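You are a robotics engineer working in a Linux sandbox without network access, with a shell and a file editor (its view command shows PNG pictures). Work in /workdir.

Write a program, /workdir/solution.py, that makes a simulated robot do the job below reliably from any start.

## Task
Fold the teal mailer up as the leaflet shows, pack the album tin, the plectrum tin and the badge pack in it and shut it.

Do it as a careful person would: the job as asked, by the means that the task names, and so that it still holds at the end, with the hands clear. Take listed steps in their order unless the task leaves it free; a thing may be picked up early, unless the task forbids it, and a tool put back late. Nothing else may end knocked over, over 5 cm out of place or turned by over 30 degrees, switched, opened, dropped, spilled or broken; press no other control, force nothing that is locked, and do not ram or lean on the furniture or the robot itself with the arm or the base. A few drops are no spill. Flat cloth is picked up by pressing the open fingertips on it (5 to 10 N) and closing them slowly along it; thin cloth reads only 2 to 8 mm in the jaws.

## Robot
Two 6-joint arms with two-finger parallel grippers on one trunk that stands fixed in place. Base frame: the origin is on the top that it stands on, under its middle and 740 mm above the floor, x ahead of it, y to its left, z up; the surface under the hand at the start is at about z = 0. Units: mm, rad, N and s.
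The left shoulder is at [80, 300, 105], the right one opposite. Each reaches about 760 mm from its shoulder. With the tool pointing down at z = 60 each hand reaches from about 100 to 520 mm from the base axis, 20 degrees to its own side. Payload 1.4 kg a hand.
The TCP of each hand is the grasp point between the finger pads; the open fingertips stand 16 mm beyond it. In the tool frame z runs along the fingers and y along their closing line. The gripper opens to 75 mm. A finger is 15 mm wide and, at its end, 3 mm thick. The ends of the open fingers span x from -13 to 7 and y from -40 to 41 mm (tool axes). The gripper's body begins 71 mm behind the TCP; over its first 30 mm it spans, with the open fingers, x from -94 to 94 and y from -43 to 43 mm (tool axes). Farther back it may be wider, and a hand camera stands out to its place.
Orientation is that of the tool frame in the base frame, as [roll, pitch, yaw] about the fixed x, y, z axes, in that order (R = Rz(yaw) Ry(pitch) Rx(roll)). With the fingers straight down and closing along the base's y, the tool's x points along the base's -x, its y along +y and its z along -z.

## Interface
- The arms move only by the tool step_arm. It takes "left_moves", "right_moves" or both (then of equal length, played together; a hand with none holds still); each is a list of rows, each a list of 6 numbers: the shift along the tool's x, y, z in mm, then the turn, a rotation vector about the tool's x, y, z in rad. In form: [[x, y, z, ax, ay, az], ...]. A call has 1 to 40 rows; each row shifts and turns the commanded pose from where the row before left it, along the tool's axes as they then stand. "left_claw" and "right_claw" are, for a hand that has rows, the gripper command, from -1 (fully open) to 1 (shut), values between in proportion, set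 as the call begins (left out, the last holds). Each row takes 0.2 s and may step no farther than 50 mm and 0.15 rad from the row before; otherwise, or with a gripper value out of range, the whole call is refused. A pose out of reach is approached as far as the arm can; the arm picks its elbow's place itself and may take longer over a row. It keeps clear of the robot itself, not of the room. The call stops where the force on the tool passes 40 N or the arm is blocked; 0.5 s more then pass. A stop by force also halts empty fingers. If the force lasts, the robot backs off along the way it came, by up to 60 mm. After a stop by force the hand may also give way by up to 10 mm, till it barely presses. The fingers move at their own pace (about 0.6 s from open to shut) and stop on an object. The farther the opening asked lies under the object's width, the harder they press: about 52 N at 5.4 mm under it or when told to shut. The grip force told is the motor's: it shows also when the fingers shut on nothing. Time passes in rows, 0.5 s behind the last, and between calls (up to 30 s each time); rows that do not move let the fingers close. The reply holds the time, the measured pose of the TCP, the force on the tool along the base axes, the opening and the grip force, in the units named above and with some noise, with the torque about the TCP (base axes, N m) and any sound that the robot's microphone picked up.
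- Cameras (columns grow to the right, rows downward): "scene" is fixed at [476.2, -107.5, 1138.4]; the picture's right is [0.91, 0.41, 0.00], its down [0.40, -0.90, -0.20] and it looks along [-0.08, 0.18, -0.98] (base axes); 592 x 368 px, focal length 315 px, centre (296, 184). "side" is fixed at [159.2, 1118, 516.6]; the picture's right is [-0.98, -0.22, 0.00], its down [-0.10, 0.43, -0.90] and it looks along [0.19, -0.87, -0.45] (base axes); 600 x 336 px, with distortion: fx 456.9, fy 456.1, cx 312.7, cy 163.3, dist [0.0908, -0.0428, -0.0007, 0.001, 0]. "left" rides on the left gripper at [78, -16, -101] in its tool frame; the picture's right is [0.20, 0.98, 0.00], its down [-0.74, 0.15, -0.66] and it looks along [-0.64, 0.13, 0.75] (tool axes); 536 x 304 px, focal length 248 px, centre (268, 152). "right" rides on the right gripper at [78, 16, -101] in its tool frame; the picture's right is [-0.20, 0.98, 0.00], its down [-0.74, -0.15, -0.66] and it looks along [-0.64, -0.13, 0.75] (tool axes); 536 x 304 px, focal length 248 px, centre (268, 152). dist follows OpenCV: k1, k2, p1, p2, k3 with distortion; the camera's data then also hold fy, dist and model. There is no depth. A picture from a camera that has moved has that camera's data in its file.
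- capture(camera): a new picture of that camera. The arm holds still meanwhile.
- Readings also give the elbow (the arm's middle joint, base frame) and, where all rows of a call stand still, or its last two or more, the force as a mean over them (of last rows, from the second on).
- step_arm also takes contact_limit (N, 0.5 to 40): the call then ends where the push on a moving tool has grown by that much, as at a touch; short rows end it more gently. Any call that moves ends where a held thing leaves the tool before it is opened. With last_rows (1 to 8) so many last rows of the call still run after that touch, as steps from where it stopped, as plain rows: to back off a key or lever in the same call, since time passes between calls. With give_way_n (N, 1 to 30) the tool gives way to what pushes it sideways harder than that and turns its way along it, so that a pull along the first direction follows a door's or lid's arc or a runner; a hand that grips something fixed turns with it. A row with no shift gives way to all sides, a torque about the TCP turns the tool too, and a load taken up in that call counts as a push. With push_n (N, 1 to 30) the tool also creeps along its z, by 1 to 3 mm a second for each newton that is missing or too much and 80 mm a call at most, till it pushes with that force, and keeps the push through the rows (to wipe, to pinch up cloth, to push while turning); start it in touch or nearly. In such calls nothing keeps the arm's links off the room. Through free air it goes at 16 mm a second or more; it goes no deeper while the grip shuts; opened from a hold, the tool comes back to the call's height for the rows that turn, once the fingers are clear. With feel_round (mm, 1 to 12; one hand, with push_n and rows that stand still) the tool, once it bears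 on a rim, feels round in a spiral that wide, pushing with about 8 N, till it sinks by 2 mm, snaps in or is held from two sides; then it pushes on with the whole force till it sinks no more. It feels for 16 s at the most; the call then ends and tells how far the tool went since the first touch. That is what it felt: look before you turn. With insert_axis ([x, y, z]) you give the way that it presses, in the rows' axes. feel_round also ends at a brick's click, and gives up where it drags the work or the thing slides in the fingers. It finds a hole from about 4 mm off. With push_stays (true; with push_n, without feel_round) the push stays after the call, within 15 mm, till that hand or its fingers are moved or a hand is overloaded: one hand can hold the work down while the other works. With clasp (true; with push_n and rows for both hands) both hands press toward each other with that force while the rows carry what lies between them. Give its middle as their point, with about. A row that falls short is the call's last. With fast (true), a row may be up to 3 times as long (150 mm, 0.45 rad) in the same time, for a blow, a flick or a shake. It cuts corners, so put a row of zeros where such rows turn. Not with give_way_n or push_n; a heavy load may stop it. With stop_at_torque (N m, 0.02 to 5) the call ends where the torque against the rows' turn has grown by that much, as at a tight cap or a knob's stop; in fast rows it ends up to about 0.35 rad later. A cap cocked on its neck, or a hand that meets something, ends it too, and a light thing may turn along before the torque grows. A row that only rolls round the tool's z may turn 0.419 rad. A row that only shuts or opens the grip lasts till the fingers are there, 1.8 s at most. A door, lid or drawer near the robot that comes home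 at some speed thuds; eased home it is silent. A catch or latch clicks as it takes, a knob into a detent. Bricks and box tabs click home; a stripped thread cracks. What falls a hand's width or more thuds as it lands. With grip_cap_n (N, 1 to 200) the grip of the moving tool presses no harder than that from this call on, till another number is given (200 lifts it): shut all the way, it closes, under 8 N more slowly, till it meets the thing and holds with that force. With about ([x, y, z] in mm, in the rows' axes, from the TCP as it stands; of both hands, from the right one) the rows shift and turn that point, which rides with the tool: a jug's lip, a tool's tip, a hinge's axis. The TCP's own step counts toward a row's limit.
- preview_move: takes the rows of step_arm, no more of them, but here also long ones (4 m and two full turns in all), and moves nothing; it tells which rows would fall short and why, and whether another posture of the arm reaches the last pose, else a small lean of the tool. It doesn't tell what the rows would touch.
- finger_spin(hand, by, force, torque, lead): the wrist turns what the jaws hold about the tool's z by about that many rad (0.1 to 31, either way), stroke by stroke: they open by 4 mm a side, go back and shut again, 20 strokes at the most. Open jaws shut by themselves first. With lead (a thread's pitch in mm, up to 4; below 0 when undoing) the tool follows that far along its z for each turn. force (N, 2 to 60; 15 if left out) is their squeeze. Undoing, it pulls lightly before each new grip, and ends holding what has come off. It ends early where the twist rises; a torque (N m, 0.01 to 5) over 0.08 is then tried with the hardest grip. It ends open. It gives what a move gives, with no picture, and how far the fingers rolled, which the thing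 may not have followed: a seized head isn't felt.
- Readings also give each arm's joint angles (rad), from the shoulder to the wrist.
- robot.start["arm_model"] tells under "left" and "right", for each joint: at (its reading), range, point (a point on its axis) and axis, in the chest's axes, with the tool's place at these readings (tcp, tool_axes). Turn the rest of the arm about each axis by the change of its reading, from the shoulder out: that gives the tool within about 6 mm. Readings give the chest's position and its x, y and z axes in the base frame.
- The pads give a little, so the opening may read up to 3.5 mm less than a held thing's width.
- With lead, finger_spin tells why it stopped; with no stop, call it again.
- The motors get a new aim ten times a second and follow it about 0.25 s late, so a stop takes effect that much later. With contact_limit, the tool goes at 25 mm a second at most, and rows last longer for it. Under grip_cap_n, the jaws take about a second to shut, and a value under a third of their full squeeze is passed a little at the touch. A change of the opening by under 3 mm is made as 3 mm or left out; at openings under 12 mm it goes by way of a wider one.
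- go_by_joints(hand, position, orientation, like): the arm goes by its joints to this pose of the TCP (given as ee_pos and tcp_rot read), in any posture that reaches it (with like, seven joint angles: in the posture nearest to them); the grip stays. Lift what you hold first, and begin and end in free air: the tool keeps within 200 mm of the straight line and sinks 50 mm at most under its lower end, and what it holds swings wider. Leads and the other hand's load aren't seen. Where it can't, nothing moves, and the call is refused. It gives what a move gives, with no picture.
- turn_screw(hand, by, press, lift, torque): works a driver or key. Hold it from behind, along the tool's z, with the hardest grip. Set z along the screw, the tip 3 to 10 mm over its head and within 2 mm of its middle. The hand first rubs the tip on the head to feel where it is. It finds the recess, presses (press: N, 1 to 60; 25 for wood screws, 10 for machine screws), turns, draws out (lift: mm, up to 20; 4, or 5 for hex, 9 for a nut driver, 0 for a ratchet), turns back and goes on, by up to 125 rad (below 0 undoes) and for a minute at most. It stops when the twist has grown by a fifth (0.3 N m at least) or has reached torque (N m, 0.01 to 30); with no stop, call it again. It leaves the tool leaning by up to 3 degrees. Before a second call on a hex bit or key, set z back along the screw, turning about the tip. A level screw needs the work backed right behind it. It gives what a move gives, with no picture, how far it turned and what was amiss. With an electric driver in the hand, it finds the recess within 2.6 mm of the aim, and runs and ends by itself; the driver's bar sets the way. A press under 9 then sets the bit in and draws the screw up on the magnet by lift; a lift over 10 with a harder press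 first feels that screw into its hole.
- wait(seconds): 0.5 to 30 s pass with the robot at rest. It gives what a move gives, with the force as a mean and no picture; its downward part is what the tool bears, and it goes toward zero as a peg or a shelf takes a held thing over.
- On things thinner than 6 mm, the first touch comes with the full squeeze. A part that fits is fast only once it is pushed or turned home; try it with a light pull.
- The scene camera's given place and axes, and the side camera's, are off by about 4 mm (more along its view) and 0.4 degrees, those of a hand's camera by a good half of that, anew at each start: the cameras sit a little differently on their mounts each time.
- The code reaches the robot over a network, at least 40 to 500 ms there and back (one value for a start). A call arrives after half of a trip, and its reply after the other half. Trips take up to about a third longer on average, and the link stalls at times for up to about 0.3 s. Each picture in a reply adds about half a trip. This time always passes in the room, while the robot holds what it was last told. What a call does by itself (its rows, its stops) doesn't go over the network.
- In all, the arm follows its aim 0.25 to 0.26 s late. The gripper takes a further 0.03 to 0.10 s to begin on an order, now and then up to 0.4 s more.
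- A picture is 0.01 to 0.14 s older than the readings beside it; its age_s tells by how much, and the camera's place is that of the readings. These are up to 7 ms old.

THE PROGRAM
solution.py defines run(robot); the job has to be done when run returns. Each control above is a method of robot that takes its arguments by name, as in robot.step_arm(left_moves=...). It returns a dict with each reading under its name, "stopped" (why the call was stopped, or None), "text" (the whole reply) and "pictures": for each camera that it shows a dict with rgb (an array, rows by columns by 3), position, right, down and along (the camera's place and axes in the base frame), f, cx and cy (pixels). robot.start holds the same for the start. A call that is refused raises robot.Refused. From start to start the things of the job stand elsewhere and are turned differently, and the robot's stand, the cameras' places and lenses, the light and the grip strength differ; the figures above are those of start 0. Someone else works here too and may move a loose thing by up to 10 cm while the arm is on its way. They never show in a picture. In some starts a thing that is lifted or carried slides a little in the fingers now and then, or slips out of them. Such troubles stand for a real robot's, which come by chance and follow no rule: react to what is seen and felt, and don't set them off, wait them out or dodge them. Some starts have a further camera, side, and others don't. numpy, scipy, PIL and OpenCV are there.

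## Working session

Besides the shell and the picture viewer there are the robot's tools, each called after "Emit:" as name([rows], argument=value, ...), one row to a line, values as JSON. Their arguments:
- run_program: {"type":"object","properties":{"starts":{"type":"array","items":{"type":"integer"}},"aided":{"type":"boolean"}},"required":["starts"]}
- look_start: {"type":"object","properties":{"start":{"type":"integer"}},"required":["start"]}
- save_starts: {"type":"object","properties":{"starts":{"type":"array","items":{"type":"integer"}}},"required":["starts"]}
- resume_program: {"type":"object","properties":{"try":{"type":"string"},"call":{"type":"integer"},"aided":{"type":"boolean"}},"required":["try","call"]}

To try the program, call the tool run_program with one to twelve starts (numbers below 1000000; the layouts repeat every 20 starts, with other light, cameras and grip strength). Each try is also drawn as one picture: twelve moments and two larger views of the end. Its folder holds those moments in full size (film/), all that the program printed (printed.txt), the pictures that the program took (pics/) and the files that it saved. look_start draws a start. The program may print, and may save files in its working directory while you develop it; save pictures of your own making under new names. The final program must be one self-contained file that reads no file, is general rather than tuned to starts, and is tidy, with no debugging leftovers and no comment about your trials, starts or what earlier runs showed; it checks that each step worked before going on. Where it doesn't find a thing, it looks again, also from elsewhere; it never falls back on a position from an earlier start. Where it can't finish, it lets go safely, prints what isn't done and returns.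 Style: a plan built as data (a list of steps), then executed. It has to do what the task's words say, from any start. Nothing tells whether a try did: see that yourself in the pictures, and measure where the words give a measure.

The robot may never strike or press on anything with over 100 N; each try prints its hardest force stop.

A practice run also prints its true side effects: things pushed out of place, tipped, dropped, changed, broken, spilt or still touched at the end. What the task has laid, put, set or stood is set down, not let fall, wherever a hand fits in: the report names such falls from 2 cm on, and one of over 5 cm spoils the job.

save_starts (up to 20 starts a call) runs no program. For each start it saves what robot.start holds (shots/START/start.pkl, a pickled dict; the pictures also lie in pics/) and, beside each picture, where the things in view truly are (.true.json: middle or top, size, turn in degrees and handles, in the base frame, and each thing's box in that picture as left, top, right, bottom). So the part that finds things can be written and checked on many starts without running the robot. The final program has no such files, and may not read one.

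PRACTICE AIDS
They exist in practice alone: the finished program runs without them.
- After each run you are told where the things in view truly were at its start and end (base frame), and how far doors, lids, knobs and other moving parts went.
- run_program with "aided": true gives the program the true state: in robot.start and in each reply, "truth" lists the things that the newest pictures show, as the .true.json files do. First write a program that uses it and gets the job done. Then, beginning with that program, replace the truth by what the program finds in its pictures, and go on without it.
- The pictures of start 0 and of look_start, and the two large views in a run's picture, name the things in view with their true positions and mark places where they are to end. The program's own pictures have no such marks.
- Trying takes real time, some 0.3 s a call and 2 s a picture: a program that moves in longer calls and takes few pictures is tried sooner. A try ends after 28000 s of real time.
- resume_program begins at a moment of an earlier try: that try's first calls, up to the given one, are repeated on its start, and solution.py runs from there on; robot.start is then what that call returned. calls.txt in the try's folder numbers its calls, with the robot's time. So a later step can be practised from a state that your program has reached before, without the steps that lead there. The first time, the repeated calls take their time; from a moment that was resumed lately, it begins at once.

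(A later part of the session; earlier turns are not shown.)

```bash
cd /workdir; ls; wc -l src/*.py; cat src/g_plan.py
```

```text
L
P
V
__pycache__
build.py
core.py
dbg.py
dev.py
geo.py
kin.py
lib.py
model.py
ops.py
pics
runs
shots
solution.py
src
start0
tmp
tools.py
   201 src/a_geom.py
    98 src/b_arm.py
   244 src/c_view.py
   182 src/d_belief.py
   418 src/e_motion.py
   849 src/f_steps.py
    74 src/g_plan.py
  2066 total


# ---------------------------------------------------------------- the plan

PLAN = [
    ('find the mailer', find_mailer),
    ('line the cameras up', calibrate, 3),
    ('find the far edge of the table', survey),
    ('lay the things aside', clear_table),
    ('slide the mailer into place', slide),
    ('line the cameras up there', calibrate, 4),
    ('lift the edge of the tuck flap', lift_tuck),
    ('fold up the front wall', fold_front),
    ('fold up the back wall', fold_back),
    ('turn the box', turn_box),
    ('fold in the left back ear', fold_ear, 'left', 'back ear'),
    ('fold in the left front ear', fold_ear, 'left', 'front ear'),
    ('fold in the right back ear', fold_ear, 'right', 'back ear'),
    ('fold in the right front ear', fold_ear, 'right', 'front ear'),
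    ('roll the right wall', fold_side, 'right'),
    ('roll the left wall', fold_side, 'left'),
    ('pack the album tin', pack, 'album tin'),
    ('pack the plectrum tin', pack, 'plectrum tin'),
    ('pack the badge pack', pack, 'badge pack'),
    ('fold the left wing', fold_left_wing),
    ('fold the right wing', fold_right_wing),
    ('tuck the flap in', tuck_in),
    ('shut the lid', shut_lid),
    ('take the hands away', clear_hands),
]
TRIES = 3


def recover(rig):
    """Frees the hands after a mishap, in two rounds, since one may be in the other's way.
    The left one keeps the lid, which it could not take hold of again."""
    for hand, own in [*rig.hands.items()] * 2:
        if own.item and not holds(rig, own.item.name):
            own.item = None
        if own.pinch != 'wing':
            with contextlib.suppress(Trouble):
                if own.pinch:
                    let_go(rig, hand)
                rig.back_out(hand)
                if own.item:
                    put_in_row(rig)
                rig.go_home(hand)
    require(not rig.hands['right'].item, 'the right hand cannot put down what it holds')


def perform(rig, what, action, *arguments):
    """Tries a step a few times; a thing that slips out of the fingers is taken up again more often than that."""
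    spent = 0
    while spent < TRIES:
        try:
            if spent:
                recover(rig)
            action(rig, *arguments)
            return True
        except Exception as trouble:
            print(f'Trying to {what}: {trouble}.')
            spent += .25 if isinstance(trouble, Slip) else 1
    return False


def run(robot):
    rig = Rig(robot)
    for index, step in enumerate(PLAN):
        if not perform(rig, *step):
            perform(rig, 'let go', recover)
            perform(rig, *PLAN[-1])
            print('Not done:', '; '.join(what for what, *_ in PLAN[index:-1]))
            return
    print('The mailer is folded, packed and shut.')
```

```bash
cd /workdir; sed -n 1,420p src/f_steps.py
```

```text
# ---------------------------------------------------------------- getting ready

HUB = vec(0, 52, 0)            # the middle of the flat mailer, in its own frame
ROW = -420                     # the things wait in a row so far to the right
# Grasps as (lean of the hand, shift along the thing), the best first; the last keeps the hand clear of the lid.
ANY_GRASP = list(itertools.product((15, 25, 3, -10), (0, -14, 14)))
PACKING_GRASP = [(25, -14)]
TCP = np.zeros(3)


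def require(condition, complaint):
    if not condition:
        raise Trouble(complaint)


def find_mailer(rig):
    for hand in HANDS:
        rig.go_home(hand)
    for out in (None, 215, 330):
        for hand in HANDS if out else ():
            rig.travel(hand, Aim(vec(out, -560 * SIDE[hand], 130), upright(180 - 55 * SIDE[hand], 15)))
        view = rig.picture('scene')
        rig.belief.search(view, 260, 180)
        if rig.belief.absorb([view], None):
            rig.items = {name: item for name in KINDS if (item := spot(view, name))}
            return
    raise Trouble('the mailer is not to be seen')


def calibrate(rig, pictures):
    """Each hand pictures the flat mailer from several sides, which shows how its readings are off."""
    for hand in HANDS:
        fitted = 0
        for _ in range(pictures):
            origin, R = rig.frame()
            rig.vantage(hand, origin + R @ HUB + (*rig.dice.uniform(-90, 90, 2), 0), Belief.PARTS[hand], 45)
            rig.belief.loosen(0)
            fitted += rig.belief.absorb([rig.picture(hand)], None) or rig.glance(hand)
        rig.go_home(hand)
        require(fitted >= pictures - 1, f'the {hand} camera does not make out the mailer')


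def survey(rig):
    """Looks for the table's far edge, where a wall may begin, unless the scene camera has shown it."""
    for y in (-250, -120):
        if rig.far is None:
            rig.travel('right', Aim(vec(440, y, 190), upright(180, 40)))
            rig.bound(rig.picture('right'))
    rig.far = rig.far or SHORT_TABLE


# ---------------------------------------------------------------- handling the three things

def in_box(rig, item):
    return rig.angle('front') > 60 and (np.abs(rig.local(item.centre)[:2]) < (80, 50)).all()


def stack_height(rig):
    return CARD + THICK * len(rig.packed)


def sight(rig, view, name):
    """Notes where the view shows a thing: on the table, or fallen into the box."""
    item = spot(view, name)
    if item and in_box(rig, item):
        item = spot(view, name, stack_height(rig))
    if item:
        rig.items[name] = item
    return item


def locate(rig, name):
    """Finds a thing: from above, else with the right hand's camera from one place after another."""
    for place in (None, (230, -400, 180), (400, -400, 180), (400, -180, 180), (250, -180, 180), (250, -230, -100),
                  (300, 0, 200)):
        if place:
            x, y, bearing = place
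            tall = max(abs(rig.angle('back')), abs(rig.angle('front'))) > 20
            rig.travel('right', Aim(vec(x, min(y, -260) if tall else y, 130), upright(bearing, 10)), OPEN)
        for camera in ('right', 'scene') if place else ('scene',):
            if item := sight(rig, rig.picture(camera), name):
                return item
    raise Trouble(f'the {name} is not to be seen')


def raised(aim, height):
    return aim._replace(place=aim.place + height * Z)


def hovering(aim):
    """Drawn back from a grasp along the fingers, to where the hand's camera has all of the thing in view."""
    return aim._replace(place=aim.place + 8 * aim.axes[:, 0] + 88 * aim.axes[:, 2] / aim.axes[2, 2])


def best_grasp(rig, item, styles):
    """The grasp across the thing that is best reached and leaves most room: (worth, aim, opening)."""
    opening, grasps = min(item.kind.width + 20, OPEN), []
    clearance, arm = rig.room('right', opening, without=item.name, table=False), rig.belief.arm('right')
    for camera, (lean, shift) in itertools.product((item.yaw, item.yaw + 180), styles):
        aim = Aim(item.centre + rz(camera) @ vec(-shift - lean / 5, 0, -4), upright(camera, lean))
        q, miss = arm.posture(aim.place, aim.axes, TIP)
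        above, miss_above = arm.solve(hovering(aim).place, aim.axes, q, point=TIP)
        worth = min(clearance(q), clearance(above), 6) + 60 * min(arm.margin(q), arm.margin(above), .15)
        worth -= miss + miss_above + abs(lean - styles[0][0]) / 15 + abs(shift - styles[0][1]) / 8
        grasps.append((worth, aim, opening))
    return max(grasps, key=lambda grasp: grasp[0])


def draw_near(rig, item):
    """Hooks the fingertips behind a thing that lies out of reach and draws it toward the arm."""
    base = rig.hands['right'].arm.base
    way = unit((item.centre - base) * (1, 1, 0))
    behind_it = ((item.corners() - base) @ way).max() + 22
    bearing = np.degrees(np.arctan2(way[1], way[0]))
    axes = leaning(way, np.clip((behind_it - 440) / 4.7, 15, 46), bearing + 90)
    rig.travel('right', Aim(base + way * behind_it + 50 * Z, axes), 0)
    rig.move('right', [Aim(base + way * far + height * Z, axes) for far, height in (
        (behind_it, 4), (behind_it - 130, 4), (behind_it - 110, 60))])


def take_aim(rig, name, styles):
    """Brings the open hand over a thing on the table, and looks at it closely. Returns the grasp and its opening."""
    hand, item = rig.hands['right'], locate(rig, name)
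    for count in range(6):
        worth, aim, _ = best_grasp(rig, item, styles)
        if worth < 2 and apart(item.centre, hand.arm.base) > 400:
            draw_near(rig, item)
            item = locate(rig, name)
            continue
        rig.travel('right', hovering(aim), OPEN)
        view = rig.picture('right')
        seen = {each: sight(rig, view, each) for each in KINDS if each not in rig.packed}
        item = seen[name] or (item if count % 2 or in_box(rig, item) else locate(rig, name))
        _, aim, opening = best_grasp(rig, item, styles)
        axes = rig.belief.arm('right').pose(hand.q)[1]
        if apart(rig.tip('right'), hovering(aim).place) < 30 and np.linalg.norm(rotvec(axes.T @ aim.axes)) < .35:
            return aim, opening
    raise Trouble(f'the {name} does not stay put')


def holds(rig, name):
    return -6 < rig.width('right') - KINDS[name].width < 3


def pick(rig, name, styles):
    """Takes a thing up. Returns where it lay."""
    hand = rig.hands['right']
    for _ in range(3):
        aim, opening = take_aim(rig, name, styles)
        rig.move('right', [raised(aim, 40), aim], opening=opening)
        if rig.tip('right')[2] < aim.place[2] + 6:
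            rig.grip('right', 0)
            if holds(rig, name):
                break
            rig.grip('right', opening)
        rig.move('right', [raised(aim, 70)])
    else:
        raise Trouble(f'the {name} does not get between the fingers')
    item, (p, R) = rig.items.pop(name), rig.belief.arm('right').pose(hand.read_joints(rig.readings))
    centre, axes = (item.centre - p) @ R * (1, 0, 1), R.T @ rz(np.degrees(np.arctan2(aim.axes[1, 0], aim.axes[0, 0])))
    balls = [(*(centre + axes @ (x * (item.kind.length - 16), y * (item.kind.width - 16), 0)), 10)
             for x in np.linspace(-.5, .5, 5) for y in (-.5, 0, .5)]
    hand.item, hand.opening = Held(name, centre, axes, np.array(balls)), item.kind.width
    rig.move('right', [raised(aim, 42)])
    return item


def still_held(rig):
    name = rig.hands['right'].item.name
    if not holds(rig, name):
        raise Slip(f'the {name} slipped out of the fingers')


def set_down(rig, aims, slack=12):
    """Lowers the held thing through the aims. Lets go if it gets down to within slack, and tells whether it did."""
    held = rig.hands['right'].item
    still_held(rig)
    rig.move('right', aims, step=12)
    still_held(rig)
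    if rig.tip('right', held.centre)[2] < aims[-1].place[2] + slack:
        rig.grip('right', KINDS[held.name].width + 12)
        rig.hands['right'].item = None
    return not rig.hands['right'].item


def free_place(rig, kind, blocked):
    """The far end of the row, or else where the row leaves such a thing and the fingers most room."""
    view = rig.picture('scene')
    for name in list(rig.items):
        sight(rig, view, name)
    others = Solids([item.slab() for item in rig.items.values()] + rig.fixtures)
    spread = [(x * kind.length, y * kind.width, 0) for x in np.linspace(-.5, .5, 9) for y in np.linspace(-.5, .5, 5)]
    spread += [(x, side * (kind.width / 2 + 6), 0) for x in (-14, 0, 14) for side in (-1, 1)]

    def gap(place):
        return min(others.distance(place + spread).min(), 18, *(apart(place, each) / 5 for each in blocked))
    return max((vec(x, y, THICK / 2 + 1) for y in (ROW, ROW - 25, ROW + 20)
                for x in np.arange(min(490, rig.far - 120), 225, -10)), key=gap)


def put_in_row(rig):
    """Sets the held thing down in the row. If it touches too early in a second place too, it hangs low
    in the fingers and is down all the same."""
    held, blocked = rig.hands['right'].item, []
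    for slack in (12, 32, 45):
        aim = Aim(free_place(rig, KINDS[held.name], blocked), rz(180) @ held.axes.T, held.centre)
        rig.travel('right', raised(aim, 26 + slack))
        if set_down(rig, [raised(aim, 12), aim], slack):
            rig.move('right', [raised(aim, 30), hovering(aim)], step=25)
            return sight(rig, rig.picture('right'), held.name) or locate(rig, held.name)
        rig.move('right', [raised(aim, 60)])
        blocked.append(aim.place)
    raise Trouble(f'the {held.name} does not get down to the table')


def clear_table(rig):
    """Lays the things in a row at the right, where the mailer won't sweep."""
    for name in KINDS:
        if name not in rig.items:
            locate(rig, name)
    for _ in range(len(KINDS) + 3):
        astray = [item for item in rig.items.values() if item.centre[1] > ROW + 30]
        if not astray:
            return
        pick(rig, max(astray, key=lambda item: best_grasp(rig, item, ANY_GRASP)[0]).name, ANY_GRASP)
        put_in_row(rig)
    raise Trouble('the things are still in the way')


def pack(rig, name):
    """Sets a thing down on those that are in the box already, toward the back: the tuck flap needs the front.
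    One that lies where the hand cannot take it as packing needs is first laid back in the row."""
    if name in rig.packed:
        return
    rig.inspect('right', slip=1)
    item = locate(rig, name)
    if best_grasp(rig, item, PACKING_GRASP)[0] < 2 and not in_box(rig, item):
        pick(rig, name, ANY_GRASP)
        put_in_row(rig)
    item = pick(rig, name, PACKING_GRASP)
    held, height = rig.hands['right'].item, stack_height(rig) + THICK / 2

    def over(y, z):
        return (0, y, z), rz(-90) @ held.axes.T, held.centre
    if not in_box(rig, item):
        rig.approach('right', None, *over(-30, 120))
    way = (-2, 95), (3, 70), (5, height + 14), (9, height + 3), (13, height + 1), (13, height)
    if not set_down(rig, [rig.at(*over(y, z)) for y, z in way]):
        raise Slip(f'the {name} does not get down into the box')
    rig.packed.append(name)
    rig.move('right', [rig.at(*over(y, z)) for y, z in ((11, 70), (4, 95), (-26, 120))])


# ---------------------------------------------------------------- sliding the flat mailer

# Pairs of places on the flat mailer's outline for two fingertips, each as (x, y, and the way out of it), after
# how unsure the hold is: inner corners cage the mailer, plain edges hold it by friction.
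PAIRS = [(0, (148, 59, 1, 1), (-148, -59, -1, -1)), (0, (81, 241, .8, .6), (-148, -59, -1, -1)),
         (60, (50, 313, 0, 1), (50, -131.5, 0, -1)), (60, (249, 10, 1, 0), (-249, 10, -1, 0)),
         (100, (81, 241, .8, .6), (-50, -131.5, 0, -1)), (100, (148, -59, 1, -1), (-50, 313, 0, 1)),
         (110, (81, 241, .8, .6), (50, -131.5, 0, -1))]
CLASPS = [(doubt, [(vec(s * x, y, 0), unit([s * out_x, out_y, 0])) for x, y, out_x, out_y in pair[::order]])
          for doubt, *pair in PAIRS for s in (1, -1) for order in (1, -1)]


def workplace(rig):
    """Where the middle of the flat mailer can turn clear of the trunk, the leaflet and the wall."""
    return vec(min(342, rig.far - 250), -55, 0)


def course(rig, point, turn):
    """The way of a point of the mailer as it goes to the workplace with this turn.
    Where the trunk is in the way, it goes ahead first and sideways later."""
    origin, R = rig.frame()
    hub, goal, card = origin + R @ HUB, workplace(rig), Solids(rig.belief.mailer().slabs)
    shares = np.linspace(0, 1, max(3, int(abs(turn) / 5), int(apart(hub, goal) / 12)) + 1)
    shifts = max(((goal - hub) * shares[:, None] ** (1, lag, 1) for lag in (1, 2, 3, 5)),
                 key=lambda shifts: min(card.distance(-shifts).min(), 50))
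    return hub + shifts + [rz(turn * share) @ R @ (point - HUB) for share in shares]


def attitude(rig, hand, way, pushing):
    """How awkward it is to push along a way on the table, and the hand's axes for it. The hand leans out when far,
    and so that the fingers' slanted side does not ride up on the card; if need be it turns its camera aside."""
    arm, clearance = rig.belief.arm(hand), rig.room(hand, 0, table=False)
    reach, middle = apart(way, arm.base), unit((way[len(way) // 2] - arm.base) * (1, 1, 0))
    lean = min(14 + 13 * middle @ unit(pushing[len(way) // 2]), np.interp(reach.min(), [160, 280], [2, 27]))
    best = np.inf, None
    for aside in (0, 35, -35, 70, -70):
        cost = abs(aside) / 7 + max(reach.max() - 450, 0) / 2
        if cost < best[0]:
            camera = np.degrees(np.arctan2(middle[1], middle[0])) + 180 + SIDE[hand] * aside
            axes = leaning(middle, max(lean, (reach.max() - 395) / 4.5), camera)
            found = [arm.posture(place, axes, TIP) for place in way[[0, len(way) // 2, -1]]]
            cost += max(10 * miss + np.interp(clearance(q), [-2, 4, 14], [500, 100, 0])
                        + 500 * max(.2 - arm.margin(q), 0) for q, miss in found)
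            best = min(best, (cost, axes), key=lambda choice: choice[0])
    return best


def plan_stroke(rig, turns, failed):
    """The clasp, the turn and the hands' axes that gain most for the least strain. It counts against a clasp
    if the mailer has to go a way that neither finger can push it."""
    best, shift = (np.inf, None), rig.local(workplace(rig)) - HUB
    for turn, (doubt, clasp) in itertools.product(sorted(turns, key=abs, reverse=True), CLASPS):
        ways = [course(rig, corner + 20 * out, turn) for corner, out in clasp]
        cost, axes = doubt - abs(turn) + 2 * max(110 - (ways[0] - ways[1])[:, 1].min(), 0), {}
        cost += 40 * sum(each is clasp for each in failed)
        cost += np.abs(shift) @ np.all([out * shift >= 0 for _, out in clasp], 0)
        for hand, way, other in zip(HANDS, ways, ways[::-1]):
            if cost < min(best[0], 400):
                strain, axes[hand] = attitude(rig, hand, way, other - way)
                cost += strain
        if cost < min(best[0], 400):
            best = cost, (clasp, turn, axes)
    require(best[1], 'the hands cannot get at the mailer')
    return best[1]


def stroke(rig, clasp, turn, axes):
    """Cages the mailer between two fingertips that bear lightly on the table, and slides it."""
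    (origin, R), hubs = rig.frame(), course(rig, HUB, turn)
    outside, inside = ({hand: course(rig, corner + gap * out, turn) for hand, (corner, out) in zip(HANDS, clasp)}
                       for gap in (24, 6))
    for hand in HANDS:
        rig.travel(hand, Aim(outside[hand][0] + 35 * Z, axes[hand]), 0)
    rig.inspect('left', slip=1)
    if apart(rig.frame()[0], origin) > 8:
        return

    def both(aims, **options):
        rig.move_both({hand: [Aim(place, axes[hand], TIP, push) for place, push in aims(hand)] for hand in HANDS},
                      **options)

    def caging(hand, squeeze=4):
        """Places on the table, with the push that presses, squeezes and overcomes the tip's friction.
        A finger that squeezes away from its arm's base tends to rise, so it presses harder."""
        way, steps = inside[hand] + table[hand], np.diff(inside[hand], axis=0, prepend=inside[hand][:1])
        gaps, base = map(unit, inside[OTHER[hand]] - inside[hand]), rig.hands[hand].arm.base
        return [(place, squeeze * gap + 3 * step / max(np.linalg.norm(step), 4)
                 - (4 + 2.5 * max(gap @ unit(place - base), 0)) * Z) for place, gap, step in zip(way, gaps, steps)]
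    with contextlib.suppress(Bump):
        both(lambda hand: [(outside[hand][0] - 4 * Z, TCP)], step=5)
    table = {hand: (rig.tip(hand)[2] - .5) * Z for hand in HANDS}
    with contextlib.suppress(Bump):
        both(lambda hand: [caging(hand, 0)[0], caging(hand)[0]], step=8)
        both(lambda hand: caging(hand)[1:], step=40, rest=1)
    reached = {hand: apart(inside[hand], rig.tip(hand)).argmin() for hand in HANDS}
    both(lambda hand: [(outside[hand][reached[hand]] + table[hand] + height * Z, TCP) for height in (2, 50)], step=15)
    index = max(reached.values())
    turn *= index / (len(hubs) - 1)
    rig.belief.lay(hubs[index] - rz(turn) @ R @ HUB, rig.belief.mean[5] + turn, 10)
    rig.belief.search(rig.picture('scene'), 90, 36)
    rig.inspect('right')


def slide(rig):
    """Brings the flat mailer to the workplace, its lid to the left. After a stroke that gained little
    another clasp is preferred, and a rougher fit will do."""
    clasp, failed, before = None, [], np.inf
    for _ in range(14):
        origin, R = rig.frame()
        turn, way = wrap(-rig.belief.mean[5]), apart(origin + R @ HUB, workplace(rig))
        stuck, before = way + 3 * abs(turn) > before - 12, way + 3 * abs(turn)
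        if abs(turn) < 6 + 2 * stuck and way < 16 + 8 * stuck:
            return
        failed = failed + [clasp] if way > 50 or stuck else []
        turns = {0} if way > 50 else {turn / np.ceil(max(abs(turn), 1) / most) for most in (62, 46, 31, 20)}
        clasp, turn, axes = plan_stroke(rig, turns, failed)
        try:
            stroke(rig, clasp, turn, axes)
        except Trouble as trouble:
            print(f'Sliding the mailer: {trouble}.')
            recover(rig)
    raise Trouble('the mailer does not follow the fingers')


# ---------------------------------------------------------------- front and back wall

def let_go(rig, hand):
    """Lifts a hand off the card that it holds down or pinches."""
    own = rig.hands[hand]
    if own.pinch or own.load.any():
        place, axes = rig.belief.arm(hand).pose(own.q)
        track = rig.track(hand, [Aim(place + height * Z, axes, TCP) for height in (3, 60)], 15)
        rig.make_room(hand, track[-1][0], 49)
        if own.pinch:
            rig.grip(hand, 49)
        own.pinch = None
        rig.play({hand: track})


def hold_down(rig, hand, place, axes, force):
    let_go(rig, hand)
    rig.approach(hand, 0, (*place, 40), axes)
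    rig.move(hand, [rig.at((*place, 5), axes), rig.at((*place, 3), axes, push=-force * Z)], step=10, lead=False)


def pry(rig, hand, crease, x, tilt):
    """Presses a fingertip on the edge of a flat flap and takes it up by friction, till its crease takes a set."""
    panel, force = PANELS[crease], 13
    hinge, away = panel.crease + x * X, panel.away
    edge = hinge + away * panel.length

    def go(place, push=TCP, share=0, step=10):
        rig.move(hand, [rig.at(place, leaning(-away, tilt - 4 * share, 180), push=push)], step, lead=False)
    rig.approach(hand, 0, edge + 15 * away + 35 * Z, leaning(-away, tilt, 180))
    go(edge + 15 * away - 3 * Z, -5 * Z)
    table = rig.tip(hand)[2] * Z
    go(edge + 3 * away + table, -force * away - 6 * Z)
    go(edge + 3 * away + table + 3 * Z, -force * away + Z, step=3)
    for angle in (8, 14, 20, 26, 33, 42, 50):
        along, up = away * cs(angle)[0] + Z * cs(angle)[1], Z * cs(angle)[0] - away * cs(angle)[1]
        go(hinge + along * panel.length + 3 * away + table, up * (1.5 + .08 * angle) - force * along, angle / 40, 4)
        if apart(rig.local(rig.tip(hand)), hinge) < panel.length - 17:
            break
    height = rig.tip(hand)[2] + 3
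    go(edge + 22 * away + height * Z, step=15)
```

```bash
cd /workdir; sed -n 420,849p src/f_steps.py
```

```text
    go(edge + 22 * away + height * Z, step=15)
    rig.belief.expect({crease: 12})
    rig.inspect(hand, {crease: (-2, 30)})


def start_crease(rig, hand, crease, x):
    for tilt in (-3, 2, -7, -3):
        if rig.angle(crease) < 8.5:
            pry(rig, hand, crease, x, tilt)
    require(rig.angle(crease) >= 8.5, f'the edge of the {crease} does not come up')


def lift_tuck(rig):
    """Raises the far edge of the tuck flap a little, so that a finger can get under the lid."""
    if rig.angle('tuck') < 8.5:
        hold_down(rig, 'right', (0, 196), leaning(Y, 35, -170), 17)
        start_crease(rig, 'left', 'tuck', 0)
        let_go(rig, 'right')


def behind(rig, crease, x, axes, angle, radius, force):
    """The fingertip behind a wall that stands at this angle, pushing it on."""
    panel = PANELS[crease]
    along, up = panel.away * cs(angle)[0] + Z * cs(angle)[1], Z * cs(angle)[0] - panel.away * cs(angle)[1]
    return rig.at(panel.crease + x * X + 1.5 * Z + along * radius - 4 * up, axes, push=up * force)


def fold_front(rig):
    """Folds the front wall well past upright, since it springs back."""
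    hold_down(rig, 'left', (-25, 28), leaning(-Y, 25, 170), 19)
    start_crease(rig, 'right', 'front', -25)
    axes = leaning(Y, 45, 180)
    for force in (19, 23, 26):
        rig.approach('right', 0, (-25, -155, 25), axes)
        rig.move('right', [rig.at((-25, -145, 4), axes), rig.at((-25, -119, 4), axes)], step=10)
        arc = [behind(rig, 'front', -25, axes, angle, 58, 4) for angle in (25, 40, 55, 70, 85, 100, 115, 130, 140)]
        rig.move('right', arc, lead=False)
        press = [behind(rig, 'front', -25, axes, *each) for each in ((150, 58, 10), (160, 58, force))]
        rig.move('right', press, 6, lead=False)
        rig.move('right', [rig.at((-25, y, z), axes) for y, z in ((-30, 45), (-70, 75), (-125, 105))])
        rig.belief.expect({'front': 80})
        rig.inspect('right', {'front': (0, 105)}, also={f'{hand} front ear': (-55, 10) for hand in HANDS})
        if rig.angle('front') > 72:
            rig.go_home('right')
            return let_go(rig, 'left')
        start_crease(rig, 'right', 'front', -25)
    raise Trouble('the front wall does not stay up')


def fold_back(rig):
    """Carries lid and back wall over on one finger, and presses the crease till the wall stays upright.
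    The finger goes in under the lid first and slides outward as it rises, so that only the wall's crease gives."""
    if rig.angle('back') < 8:
        lift_tuck(rig)
    x = np.interp(rig.frame()[0][0], [315, 345], [-18, -48])      # so that the right wrist clears the trunk
    hold_down(rig, 'right', (x - 112, 15), leaning(X, 25, -90), 18)
    axes = leaning(-Y, 50, 180)
    entry = rz(np.interp(rig.far, [590, 640], [14, 0])) @ axes      # so that the left wrist clears the leaflet

    def push(steps, step):
        rig.move('left', [behind(rig, 'back', x, axes, *each) for each in steps], step, lead=False)
    for force in (27, 30, 32):
        if rig.angle('back') < 50:
            rig.approach('left', 0, (x, 340, 35), entry)
            rig.move('left', [rig.at((x, y, z), entry) for y, z in ((330, 4), (295, 4), (232, 9))], step=12)
            push([(angle, 170 + angle / 8, 1.3) for angle in (8, 16, 25, 35, 45, 55, 65, 80, 100)], 20)
            push([(angle, radius, 240 / radius) for angle, radius in ((95, 150), (92, 100), (90, 60))], 20)
        else:
            rig.approach('left', 0, (x, 150, 55), axes)
        push([(angle, 58, 4) for angle in (90, 105, 120, 130, 140)], 15)
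        push([(150, 58, 12), (155, 58, 20), (150, 58, 8), (155, 58, 20), (158, 58, force - 4)], 8)
        push([(155, 58, 10), (160, 58, force - 4), (162, 58, force)], 8)
        rig.move('left', [rig.at((x, y, z), axes) for y, z in ((30, 42), (75, 62), (160, 85))])
        rig.belief.expect({'back': 90, 'left back ear': -25, 'right back ear': -25})
        ears = {f'{hand} back ear': (-55, 10) for hand in HANDS}
        rig.inspect('left', {'back': (0, 108)}, also={'lid': (-15, 100)} | ears)
        if rig.angle('back') > 88:
            rig.go_home('left')
            return let_go(rig, 'right')
    raise Trouble('the back wall does not stay upright')


# ---------------------------------------------------------------- holding the box by its front wall

def pinch_front(rig, hand, x, camera, forward):
    let_go(rig, hand)

    def grasp(radius):
        angle = rig.angle('front')
        place = x, -59 - radius * cs(angle)[0], 1.5 + radius * cs(angle)[1]
        return place, rx(90 - angle) @ upright(camera, forward), TCP
    rig.approach(hand, 49, *grasp(118))
    rig.move(hand, [rig.at(*grasp(100)), rig.at(*grasp(58))])
    rig.grip(hand, 0)
    require(1 < rig.width(hand) < 8, 'the front wall is not between the fingers')
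    rig.hands[hand].pinch = (x, camera)
    rig.belief.loosen(3)


def hold_front(rig, hand):
    """Has this hand, and only this one, hold the front wall at its own side."""
    let_go(rig, OTHER[hand])
    grasp = (55 * SIDE[hand], 90 - 90 * SIDE[hand])
    if rig.hands[hand].pinch != grasp:
        pinch_front(rig, hand, *grasp, 30)


def swing(rig, hand, point, axis, angle):
    """Turns the hand about an axis given in the mailer's frame."""
    place, axes = rig.belief.arm(hand).pose(rig.hands[hand].q)
    pivot = rig.at(point, np.eye(3))
    turn = turned(pivot.axes @ axis * np.radians(angle))
    rig.move(hand, [Aim(pivot.place + turn @ (place - pivot.place), turn @ axes, TCP)], step=6, rest=1)


def carry(rig, hand, goal, yaw):
    """Drags the box by its front wall."""
    rig.go_home(OTHER[hand])
    (origin, _), turn = rig.frame(), wrap(yaw - rig.belief.mean[5])
    place, axes = rig.belief.arm(hand).pose(rig.hands[hand].q)
    aims = [Aim(origin + (goal - origin) * f + rz(turn * f) @ (place - origin) + 2 * Z, rz(turn * f) @ axes, TCP)
            for f in np.linspace(0, 1, max(2, int(abs(turn) / 6), int(apart(goal, origin) / 15)) + 1)]
    rig.move(hand, aims + [raised(aims[-1], -2)], step=30, rest=1)
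    rig.belief.lay(goal, yaw, 6)
    rig.inspect(OTHER[hand], also={'front': (55, 100), 'back': (60, 105)})


def turn_box(rig, slack=1):
    """Turns the box so that its front is toward the robot and a hand can work at each side, clear of the leaflet."""
    goal = vec(320, np.interp(rig.far, [600, 680], [-42, -20]), 0)
    for _ in range(4):
        yaw = wrap(rig.belief.mean[5])
        if abs(yaw + 90) < 3 + 2 * slack and apart(rig.frame()[0], goal) < 12 * slack:
            return
        if yaw > -40:
            pinch_front(rig, 'right', -20, 180, 10)
            carry(rig, 'right', vec(320, -30, 0), -55)
        else:
            hold_front(rig, 'right')
            carry(rig, 'right', goal, -90)
    raise Trouble('the box does not turn with the hand')


# ---------------------------------------------------------------- ears and side walls

# Fingertip paths at the right side (x, y, z, down, back, roll); they are mirrored for the left.
EAR_PATHS = {
    'back ear': ([(185, 115, 65, 40, 12, -20), (122, 105, 26, 40, 12, -20), (133, 52, 24, 40, 12, -20),
                  (120, 29, 24, 40, 12, -20), (95, 22, 27, 40, 24, -20), (73, 33, 29, 40, 36, -20),
                  (62, 47, 28, 40, 36, -20), (58, 57, 26, 40, 36, -20), (56, 64, 25, 40, 36, -20)],
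                 [(62, 25, 45, 40, 36, -20), (80, 10, 95, 40, 30, -20), (150, 0, 110, 40, 20, -20)]),
    'front ear': ([(160, -112, 70, 40, -15, 80), (122, -102, 40, 40, -15, 80), (133, -54, 36, 40, -15, 80),
                   (120, -31, 36, 40, -15, 80), (95, -22, 37, 40, -15, 80), (73, -28, 37, 40, -15, 80),
                   (62, -41, 36, 40, -24, 80), (58, -52, 36, 40, -24, 80), (56, -60, 36, 40, -24, 80)],
                  [(62, -25, 50, 40, -20, 80), (80, -10, 100, 40, -15, 80), (150, 0, 110, 40, -15, 80)])}
LATCHED = {'outer': 90, 'top': 80, 'inner': 99, 'front ear': 90, 'back ear': 90}      # a finished side's creases


def sweep_finger(rig, hand, path):
    there, back = ([((SIDE[hand] * x, y, z), inward(hand, *angles)) for x, y, z, *angles in leg] for leg in path)
    rig.approach(hand, 0, *there[0])
    rig.move(hand, [rig.at(*pose) for pose in there], step=12, rest=1)
    rig.move(hand, [rig.at(*pose) for pose in back])


def fold_ear(rig, hand, ear):
    """Sweeps an ear round until it lies against its own wall; it springs back to about a right angle."""
    crease = f'{hand} {ear}'
    for _ in range(3):
        if rig.angle(crease) < 72:
            hold_front(rig, OTHER[hand])
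            sweep_finger(rig, hand, EAR_PATHS[ear])
            rig.belief.expect({crease: 83})
            rig.inspect(hand, {crease: (-50, 110)}, also={'back': (55, 105)})
    require(rig.angle(crease) >= 72, f'the {crease} does not stay in')


def square_up(rig, hand):
    """Sets front and back wall just short of upright: the side wall has to pass over their ears, but between
    the two of them and in front of the wing."""
    holder, best = OTHER[hand], 86.5
    hold_front(rig, holder)
    for _ in range(6):
        rig.inspect(hand, {'front': (60, 100), 'back': (55, 105)})
        if abs(rig.angle('front') - best) > 2.5:
            swing(rig, holder, (0, -59, 1.5), X, rig.angle('front') - best)
            rig.belief.expect({'front': best})
        elif abs(rig.angle('back') - best) > 2.7:
            nudge_back(rig, hand, best)
        else:
            return


def nudge_back(rig, hand, angle):
    """Tilts the back wall to this angle by pushing on the wing, from behind or from the front."""
    def on_wing(back):
        R, t = rig.belief.mailer().folded({'back': back}).frames[hand + ' wing']
        return rig.local(R @ (SIDE[hand] * 128, 198, 0) + t)[1:]
    (y0, z0), (y1, z1) = on_wing(rig.angle('back')), on_wing(angle)
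    way, slant0, slant1 = (1, 20, 10) if angle > rig.angle('back') else (-1, 35, 35)
    there = [(x, y0 + 26 * way, z0, 35, slant0, 0) for x in (190, 130)] + [(128, y1 + 6 * way, z1, 35, slant1, 0)]
    sweep_finger(rig, hand, (there, [(x, y1 + 34 * way, z1, 35, slant1, 0) for x in (128, 200)]))
    rig.belief.expect({'back': angle})


def roll_wall(rig, hand):
    """Raises a side wall and rolls it over the ears and down inside, with the open hand astride it."""
    side, holder = SIDE[hand], OTHER[hand]

    def pose(x, z, tilt, opening=0, forward=10, push=(0, 0)):
        """For the outer fingertip."""
        axes = ry(side * tilt) @ upright(-90, forward)
        return (side * x, -12, z), axes, (0, side * opening / 2, 16), (side * push[0], 0, push[1])

    def go(poses, step=12, **options):
        rig.move(hand, [rig.at(*each) for each in poses], step, **options)

    def under(angle):
        return 98.3 + 128 * cs(angle)[0] + 4 * cs(angle)[1], 1.5 + 128 * cs(angle)[1] - 4 * cs(angle)[0]

    def over(angle):
        return 95 - 52 * cs(angle)[1] + 4 * cs(angle)[0], 74.5 + 52 * cs(angle)[0] + 4 * cs(angle)[1]
    rig.approach(hand, 0, *pose(275, 45, 55))
    go([pose(272, 12, 55)])
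    swing(rig, holder, (-side * 98, 0, 0), Y, -side * 7)
    go([pose(228, 12, 55), pose(*under(12), 55)])
    swing(rig, holder, (-side * 98, 0, 0), Y, side * 7)
    go([pose(*under(angle), 55) for angle in (22, 35)])
    go([pose(*under(35), 55, OPEN)], opening=OPEN)
    go([pose(*under(angle), 45, OPEN) for angle in (50, 65, 80, 90, 98)], 14)
    go([pose(*over(angle), tilt, OPEN, 28, -2 * np.array(cs(angle)))
        for angle, tilt in ((30, 38), (50, 28), (70, 18), (90, 8))])
    go([pose(x, z, 0, OPEN, 28, (1, -3)) for x, z in ((44, 65), (45, 52), (49, 38), (56, 25))], 10)


def latch(rig, hand):
    """Pinches the rolled wall flat, then draws it down with a light grip until both tabs click into the floor.
    By turns, the grip is eased under a steady push, and the push is raised under a fresh, light grip."""
    def go(z, force=0, step=10, **options):
        rig.move(hand, [rig.at((SIDE[hand] * 95, -12, z), upright(-90, 28), push=-force * Z)], step, **options)
    own = rig.hands[hand]
    own.clicks, own.pinch = 0, 'side wall'
    for count in range(6):
        go(32, opening=0, cap=35 if count else 200, rest=4)
        if count % 2:
            rig.grip(hand, 15)
            rig.grip(hand, 0, cap=8, rows=6)
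        for force, cap in ((16, 8), (24, 8), (28, 8)) if count % 2 else ((22, 30), (22, 20), (22, 13), (22, 8)):
            if own.clicks < 2 and rig.tip(hand)[2] > 12:
                go(27, force, 5, cap=cap, rest=2, lead=False)
        place, axes = rig.belief.arm(hand).pose(own.read_joints(rig.readings))
        rig.move(hand, [Aim(place + 3 * Z, axes, TCP)], step=10)
        if own.clicks >= 2:
            break
        rig.grip(hand, 15)
        go(32)
    rig.grip(hand, 38, rows=4)
    own.pinch = None
    go(105, step=20)


def fold_side(rig, hand):
    if rig.hands[hand].clicks < 2:
        turn_box(rig, 2)
        for ear in EAR_PATHS:
            fold_ear(rig, hand, ear)
        square_up(rig, hand)
        roll_wall(rig, hand)
        latch(rig, hand)
    latched = {f'{hand} {crease}': angle for crease, angle in LATCHED.items()}
    rig.belief.expect(latched, 1)
    if rig.hands[hand].clicks < 2:
        rig.inspect(hand, also={f'{hand} outer': (0, 100), f'{hand} top': (0, 95), f'{hand} inner': (0, 105)})
        raise Trouble(f'the tabs of the {hand} wall did not click')
    rig.belief.fast += latched
    rig.inspect(hand)
    let_go(rig, OTHER[hand])


# ---------------------------------------------------------------- the lid

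HANDLE = (-58, 61, 130), inward('left', 15, 0, 90)      # where the left hand pinches the upright lid and its wing
BOX_TOP = 76


def lid_crease(rig):
    back = rig.angle('back')
    return vec(0, 60.5 + 72.8 * cs(back)[0], 1.5 + 72.8 * cs(back)[1])


def lid_lean(rig):
    return rig.angle('lid') + rig.angle('back') - 90


def on_lid(rig, lean, place, axes, point=TIP, push=TCP):
    """An aim given for the lid standing upright, as it is when the lid leans that far forward."""
    return rig.at(lid_crease(rig) + rx(lean) @ (vec(*place) - (0, 60.5, 74.3)), rx(lean) @ axes, point, push)


def fold_left_wing(rig):
    """Folds the left wing flat on the lid with the open hand, and keeps the two pinched as a handle."""
    turn_box(rig, 2)
    hold_front(rig, 'right')
    (_, _, z), axes = HANDLE
    finger = (0, -OPEN / 2 * np.sign(axes[1, 1]), 16)

    def at_wing(angle, radius=48):
        return rig.at((-87 - radius * cs(angle)[0], 64 - radius * cs(angle)[1], z), axes, finger)
    rig.approach('left', OPEN, (-178, 95, z), inward('left', 28, 15, 90), finger)
    rig.move('left', [at_wing(-28, 52)] + [at_wing(angle) for angle in (0, 20, 45, 70, 90, 110, 125, 135)], step=14)
    rig.move('left', [on_lid(rig, 0, *HANDLE)], step=30, opening=0, rest=4)
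    if not 3.5 < rig.width('left') < 9:
        rig.grip('left', OPEN)
        raise Trouble('the lid and its wing are not between the fingers')
    rig.hands['left'].pinch = 'wing'
    rig.belief.expect({'left wing': 172, 'lid': 90 - rig.angle('back')})
    let_go(rig, 'right')


def fold_right_wing(rig):
    """Pushes the right wing in and holds it there while the left hand lowers the lid far enough to catch it."""
    def at_wing(angle, lean=0, radius=46):
        place = (87 + radius * cs(angle)[0] + 4 * cs(angle)[1], 64 - radius * cs(angle)[1] + 4 * cs(angle)[0], 134)
        return on_lid(rig, lean, place, rx(-lean) @ inward('right', 30, np.interp(angle, [-25, 90], [0, 15]), 70))

    def handle(lean):
        return on_lid(rig, lean, *HANDLE)
    if lid_lean(rig) > 10:
        tilt_lid(rig, 0, {'left': TCP})
    rig.approach('right', 0, (178, 92, 134), inward('right', 30, 15, 70))
    rig.move('right', [at_wing(-28, 0, 52)] + [at_wing(angle) for angle in (0, 20, 45, 70, 90, 112)], step=14)
    leans = range(5, 41, 5)
    rig.move_both({'left': [handle(lean) for lean in leans], 'right': [at_wing(112, lean) for lean in leans]}, step=25)
    last = at_wing(112, 40)
    away = last._replace(place=last.place + rig.frame()[1] @ (70, -10, 25))
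    rig.move_both({'left': [handle(45)], 'right': [away]}, step=20)
    rig.belief.expect({'right wing': 90, 'lid': 135 - rig.angle('back')})
    rig.inspect('right', {'lid': (20, 65)}, also={'tuck': (-5, 100), 'right wing': (-10, 115)})
    require(rig.angle('right wing') > 75, 'the right wing is not inside the box')


def tilt_lid(rig, lean, pushes):
    """Turns the hands that hold the lid about its crease, each with its push."""
    pivot, tracks = rig.at(lid_crease(rig), np.eye(3)), {}
    turns = [turned(pivot.axes @ X * np.radians(angle)) for angle in np.linspace(0, lean - lid_lean(rig), 6)[1:]]
    for hand, push in pushes.items():
        place, axes = rig.belief.arm(hand).pose(rig.hands[hand].q)
        aims = [Aim(pivot.place + T @ (place - pivot.place), T @ axes, TCP, push) for T in turns]
        tracks[hand] = rig.track(hand, aims, 30)
    rig.play(tracks, rest=1)
    rig.belief.expect({'lid': lean + 90 - rig.angle('back')})


def bend_tuck(rig, narrowest):
    """Bends the tuck flap under with one finger of the right hand, and then squeezes it toward the lid."""
    R, lean = rig.frame()[1], lid_lean(rig)
    finger = vec(0, -OPEN / 2 * np.sign(upright(0)[1, 1]), 16)

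    def on_tuck(bend, radius):
        c, s = cs(bend)
        return on_lid(rig, lean, (25, 60.5 - radius * s + 2 * c, 189.3 + radius * c + 2 * s), np.eye(3)).place

    def pushing(bend, force):
        slope = lean + bend
        axes = rx(np.interp(slope, [50, 125], [15, 0])) @ upright(0, np.interp(slope, [50, 125], [45, 35]))
        return Aim(on_tuck(bend, 54), R @ axes, finger, R @ vec(0, -cs(slope)[0], -cs(slope)[1]) * force)

    def astride(bend):
        low, high = on_tuck(bend, 48), on_lid(rig, lean, (25, 62.5, 141.3), np.eye(3)).place
        _, y, z = (high - low) @ R
        return Aim((low + high) / 2, R @ rx(np.degrees(np.arctan2(z, y))) @ upright(0, 35), TIP, -3 * Z)
    rig.travel('right', rig.at((25, -48, 222), rx(15) @ upright(0, 48), finger), OPEN)
    rig.move('right', [pushing(-5, 0)] + [pushing(bend, 4.5) for bend in (10, 30, 50, 65, 82)], step=14)
    for bend, opening in zip((90, 100, 110, 120, 128), np.linspace(71, narrowest, 5)):
        rig.move('right', [astride(bend)], 8, opening=opening, rest=1)


def tuck_in(rig):
    """Both hands lower the lid, the right one with the tuck flap bent under. It lets the flap spring out
    when its edge is behind the front wall but still above the packed things."""
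    require(rig.hands['left'].pinch == 'wing', 'the left hand has lost the lid')
    for narrowest in (39, 35, 31, 31):
        if lid_lean(rig) > 50:
            tilt_lid(rig, 43, {'left': TCP})
            rig.inspect('right', {'lid': (20, 65)}, also={'tuck': (20, 115)})
        bend_tuck(rig, narrowest)
        tilt_lid(rig, 63, {'left': TCP, 'right': -3 * Z})
        place, axes = rig.belief.arm('right').pose(rig.hands['right'].q)
        rig.move('right', [Aim(place + 5 * Z, axes, TCP)], opening=62, rest=3)
        rig.move('right', [Aim(place + rig.frame()[1] @ (32, -14, 52), axes @ ry(19), TCP)], step=20)
        tilt_lid(rig, 67, {'left': TCP})
        rig.belief.expect({'tuck': 105})
        rig.inspect('right', {'lid': (40, 72)}, 10, also={'tuck': (20, 120)})
        if lid_lean(rig) > 61 and rig.angle('tuck') > 84 and 'tuck' not in rig.belief.misfits():
            return
    raise Trouble('the tuck flap does not go in behind the front wall')


def shut_lid(rig):
    """The right hand takes the lid over from the left one, and presses it home: the finger feels how far it goes."""
    axes = inward('right', 52, 10, 90)

    def on_top(lean, force=0, above=0):
        return on_lid(rig, lean, (45, 62.5 + above, 162), rx(-lean) @ axes, TIP, -force * Z)
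    for force in (16, 22, 27):
        lean = lid_lean(rig)
        rig.travel('right', on_top(lean, above=35), 0)
        rig.move('right', [on_top(lean + 2, 3)], step=10)
        if rig.hands['left'].pinch:
            R, (place, held) = rig.frame()[1] @ rx(lean), rig.belief.arm('left').pose(rig.hands['left'].q)
            rig.move('left', [Aim(place + R @ (0, 4, 0), held, TCP)], opening=24, rest=3)
            rig.move('left', [Aim(place + R @ (-58, 6, 0), turned(R @ Y * .2) @ held, TCP)])
            rig.hands['left'].pinch = None
            rig.belief.expect({'left wing': 100})
            rig.go_home('left')
        press = [on_top(*each) for each in ((max(lean, 78), 5), (88, 6), (90, 11), (90, force))]
        rig.move('right', press, step=8, rest=1)
        home = rig.tip('right')[2] < BOX_TOP + 1
        rig.move('right', [on_top(90), on_top(90, above=35), rig.at((140, -20, 150), axes)], step=10)
        rig.belief.expect({'lid': 180 - rig.angle('back'), 'tuck': 89}, 3)
        rig.inspect('right', {'lid': (20, 95)})
        if home and lid_lean(rig) > 81 and 'lid' not in rig.belief.misfits():
            return
    raise Trouble('the lid does not stay shut')


def clear_hands(rig):
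    for hand in HANDS:
        let_go(rig, hand)
        rig.go_home(hand)
```

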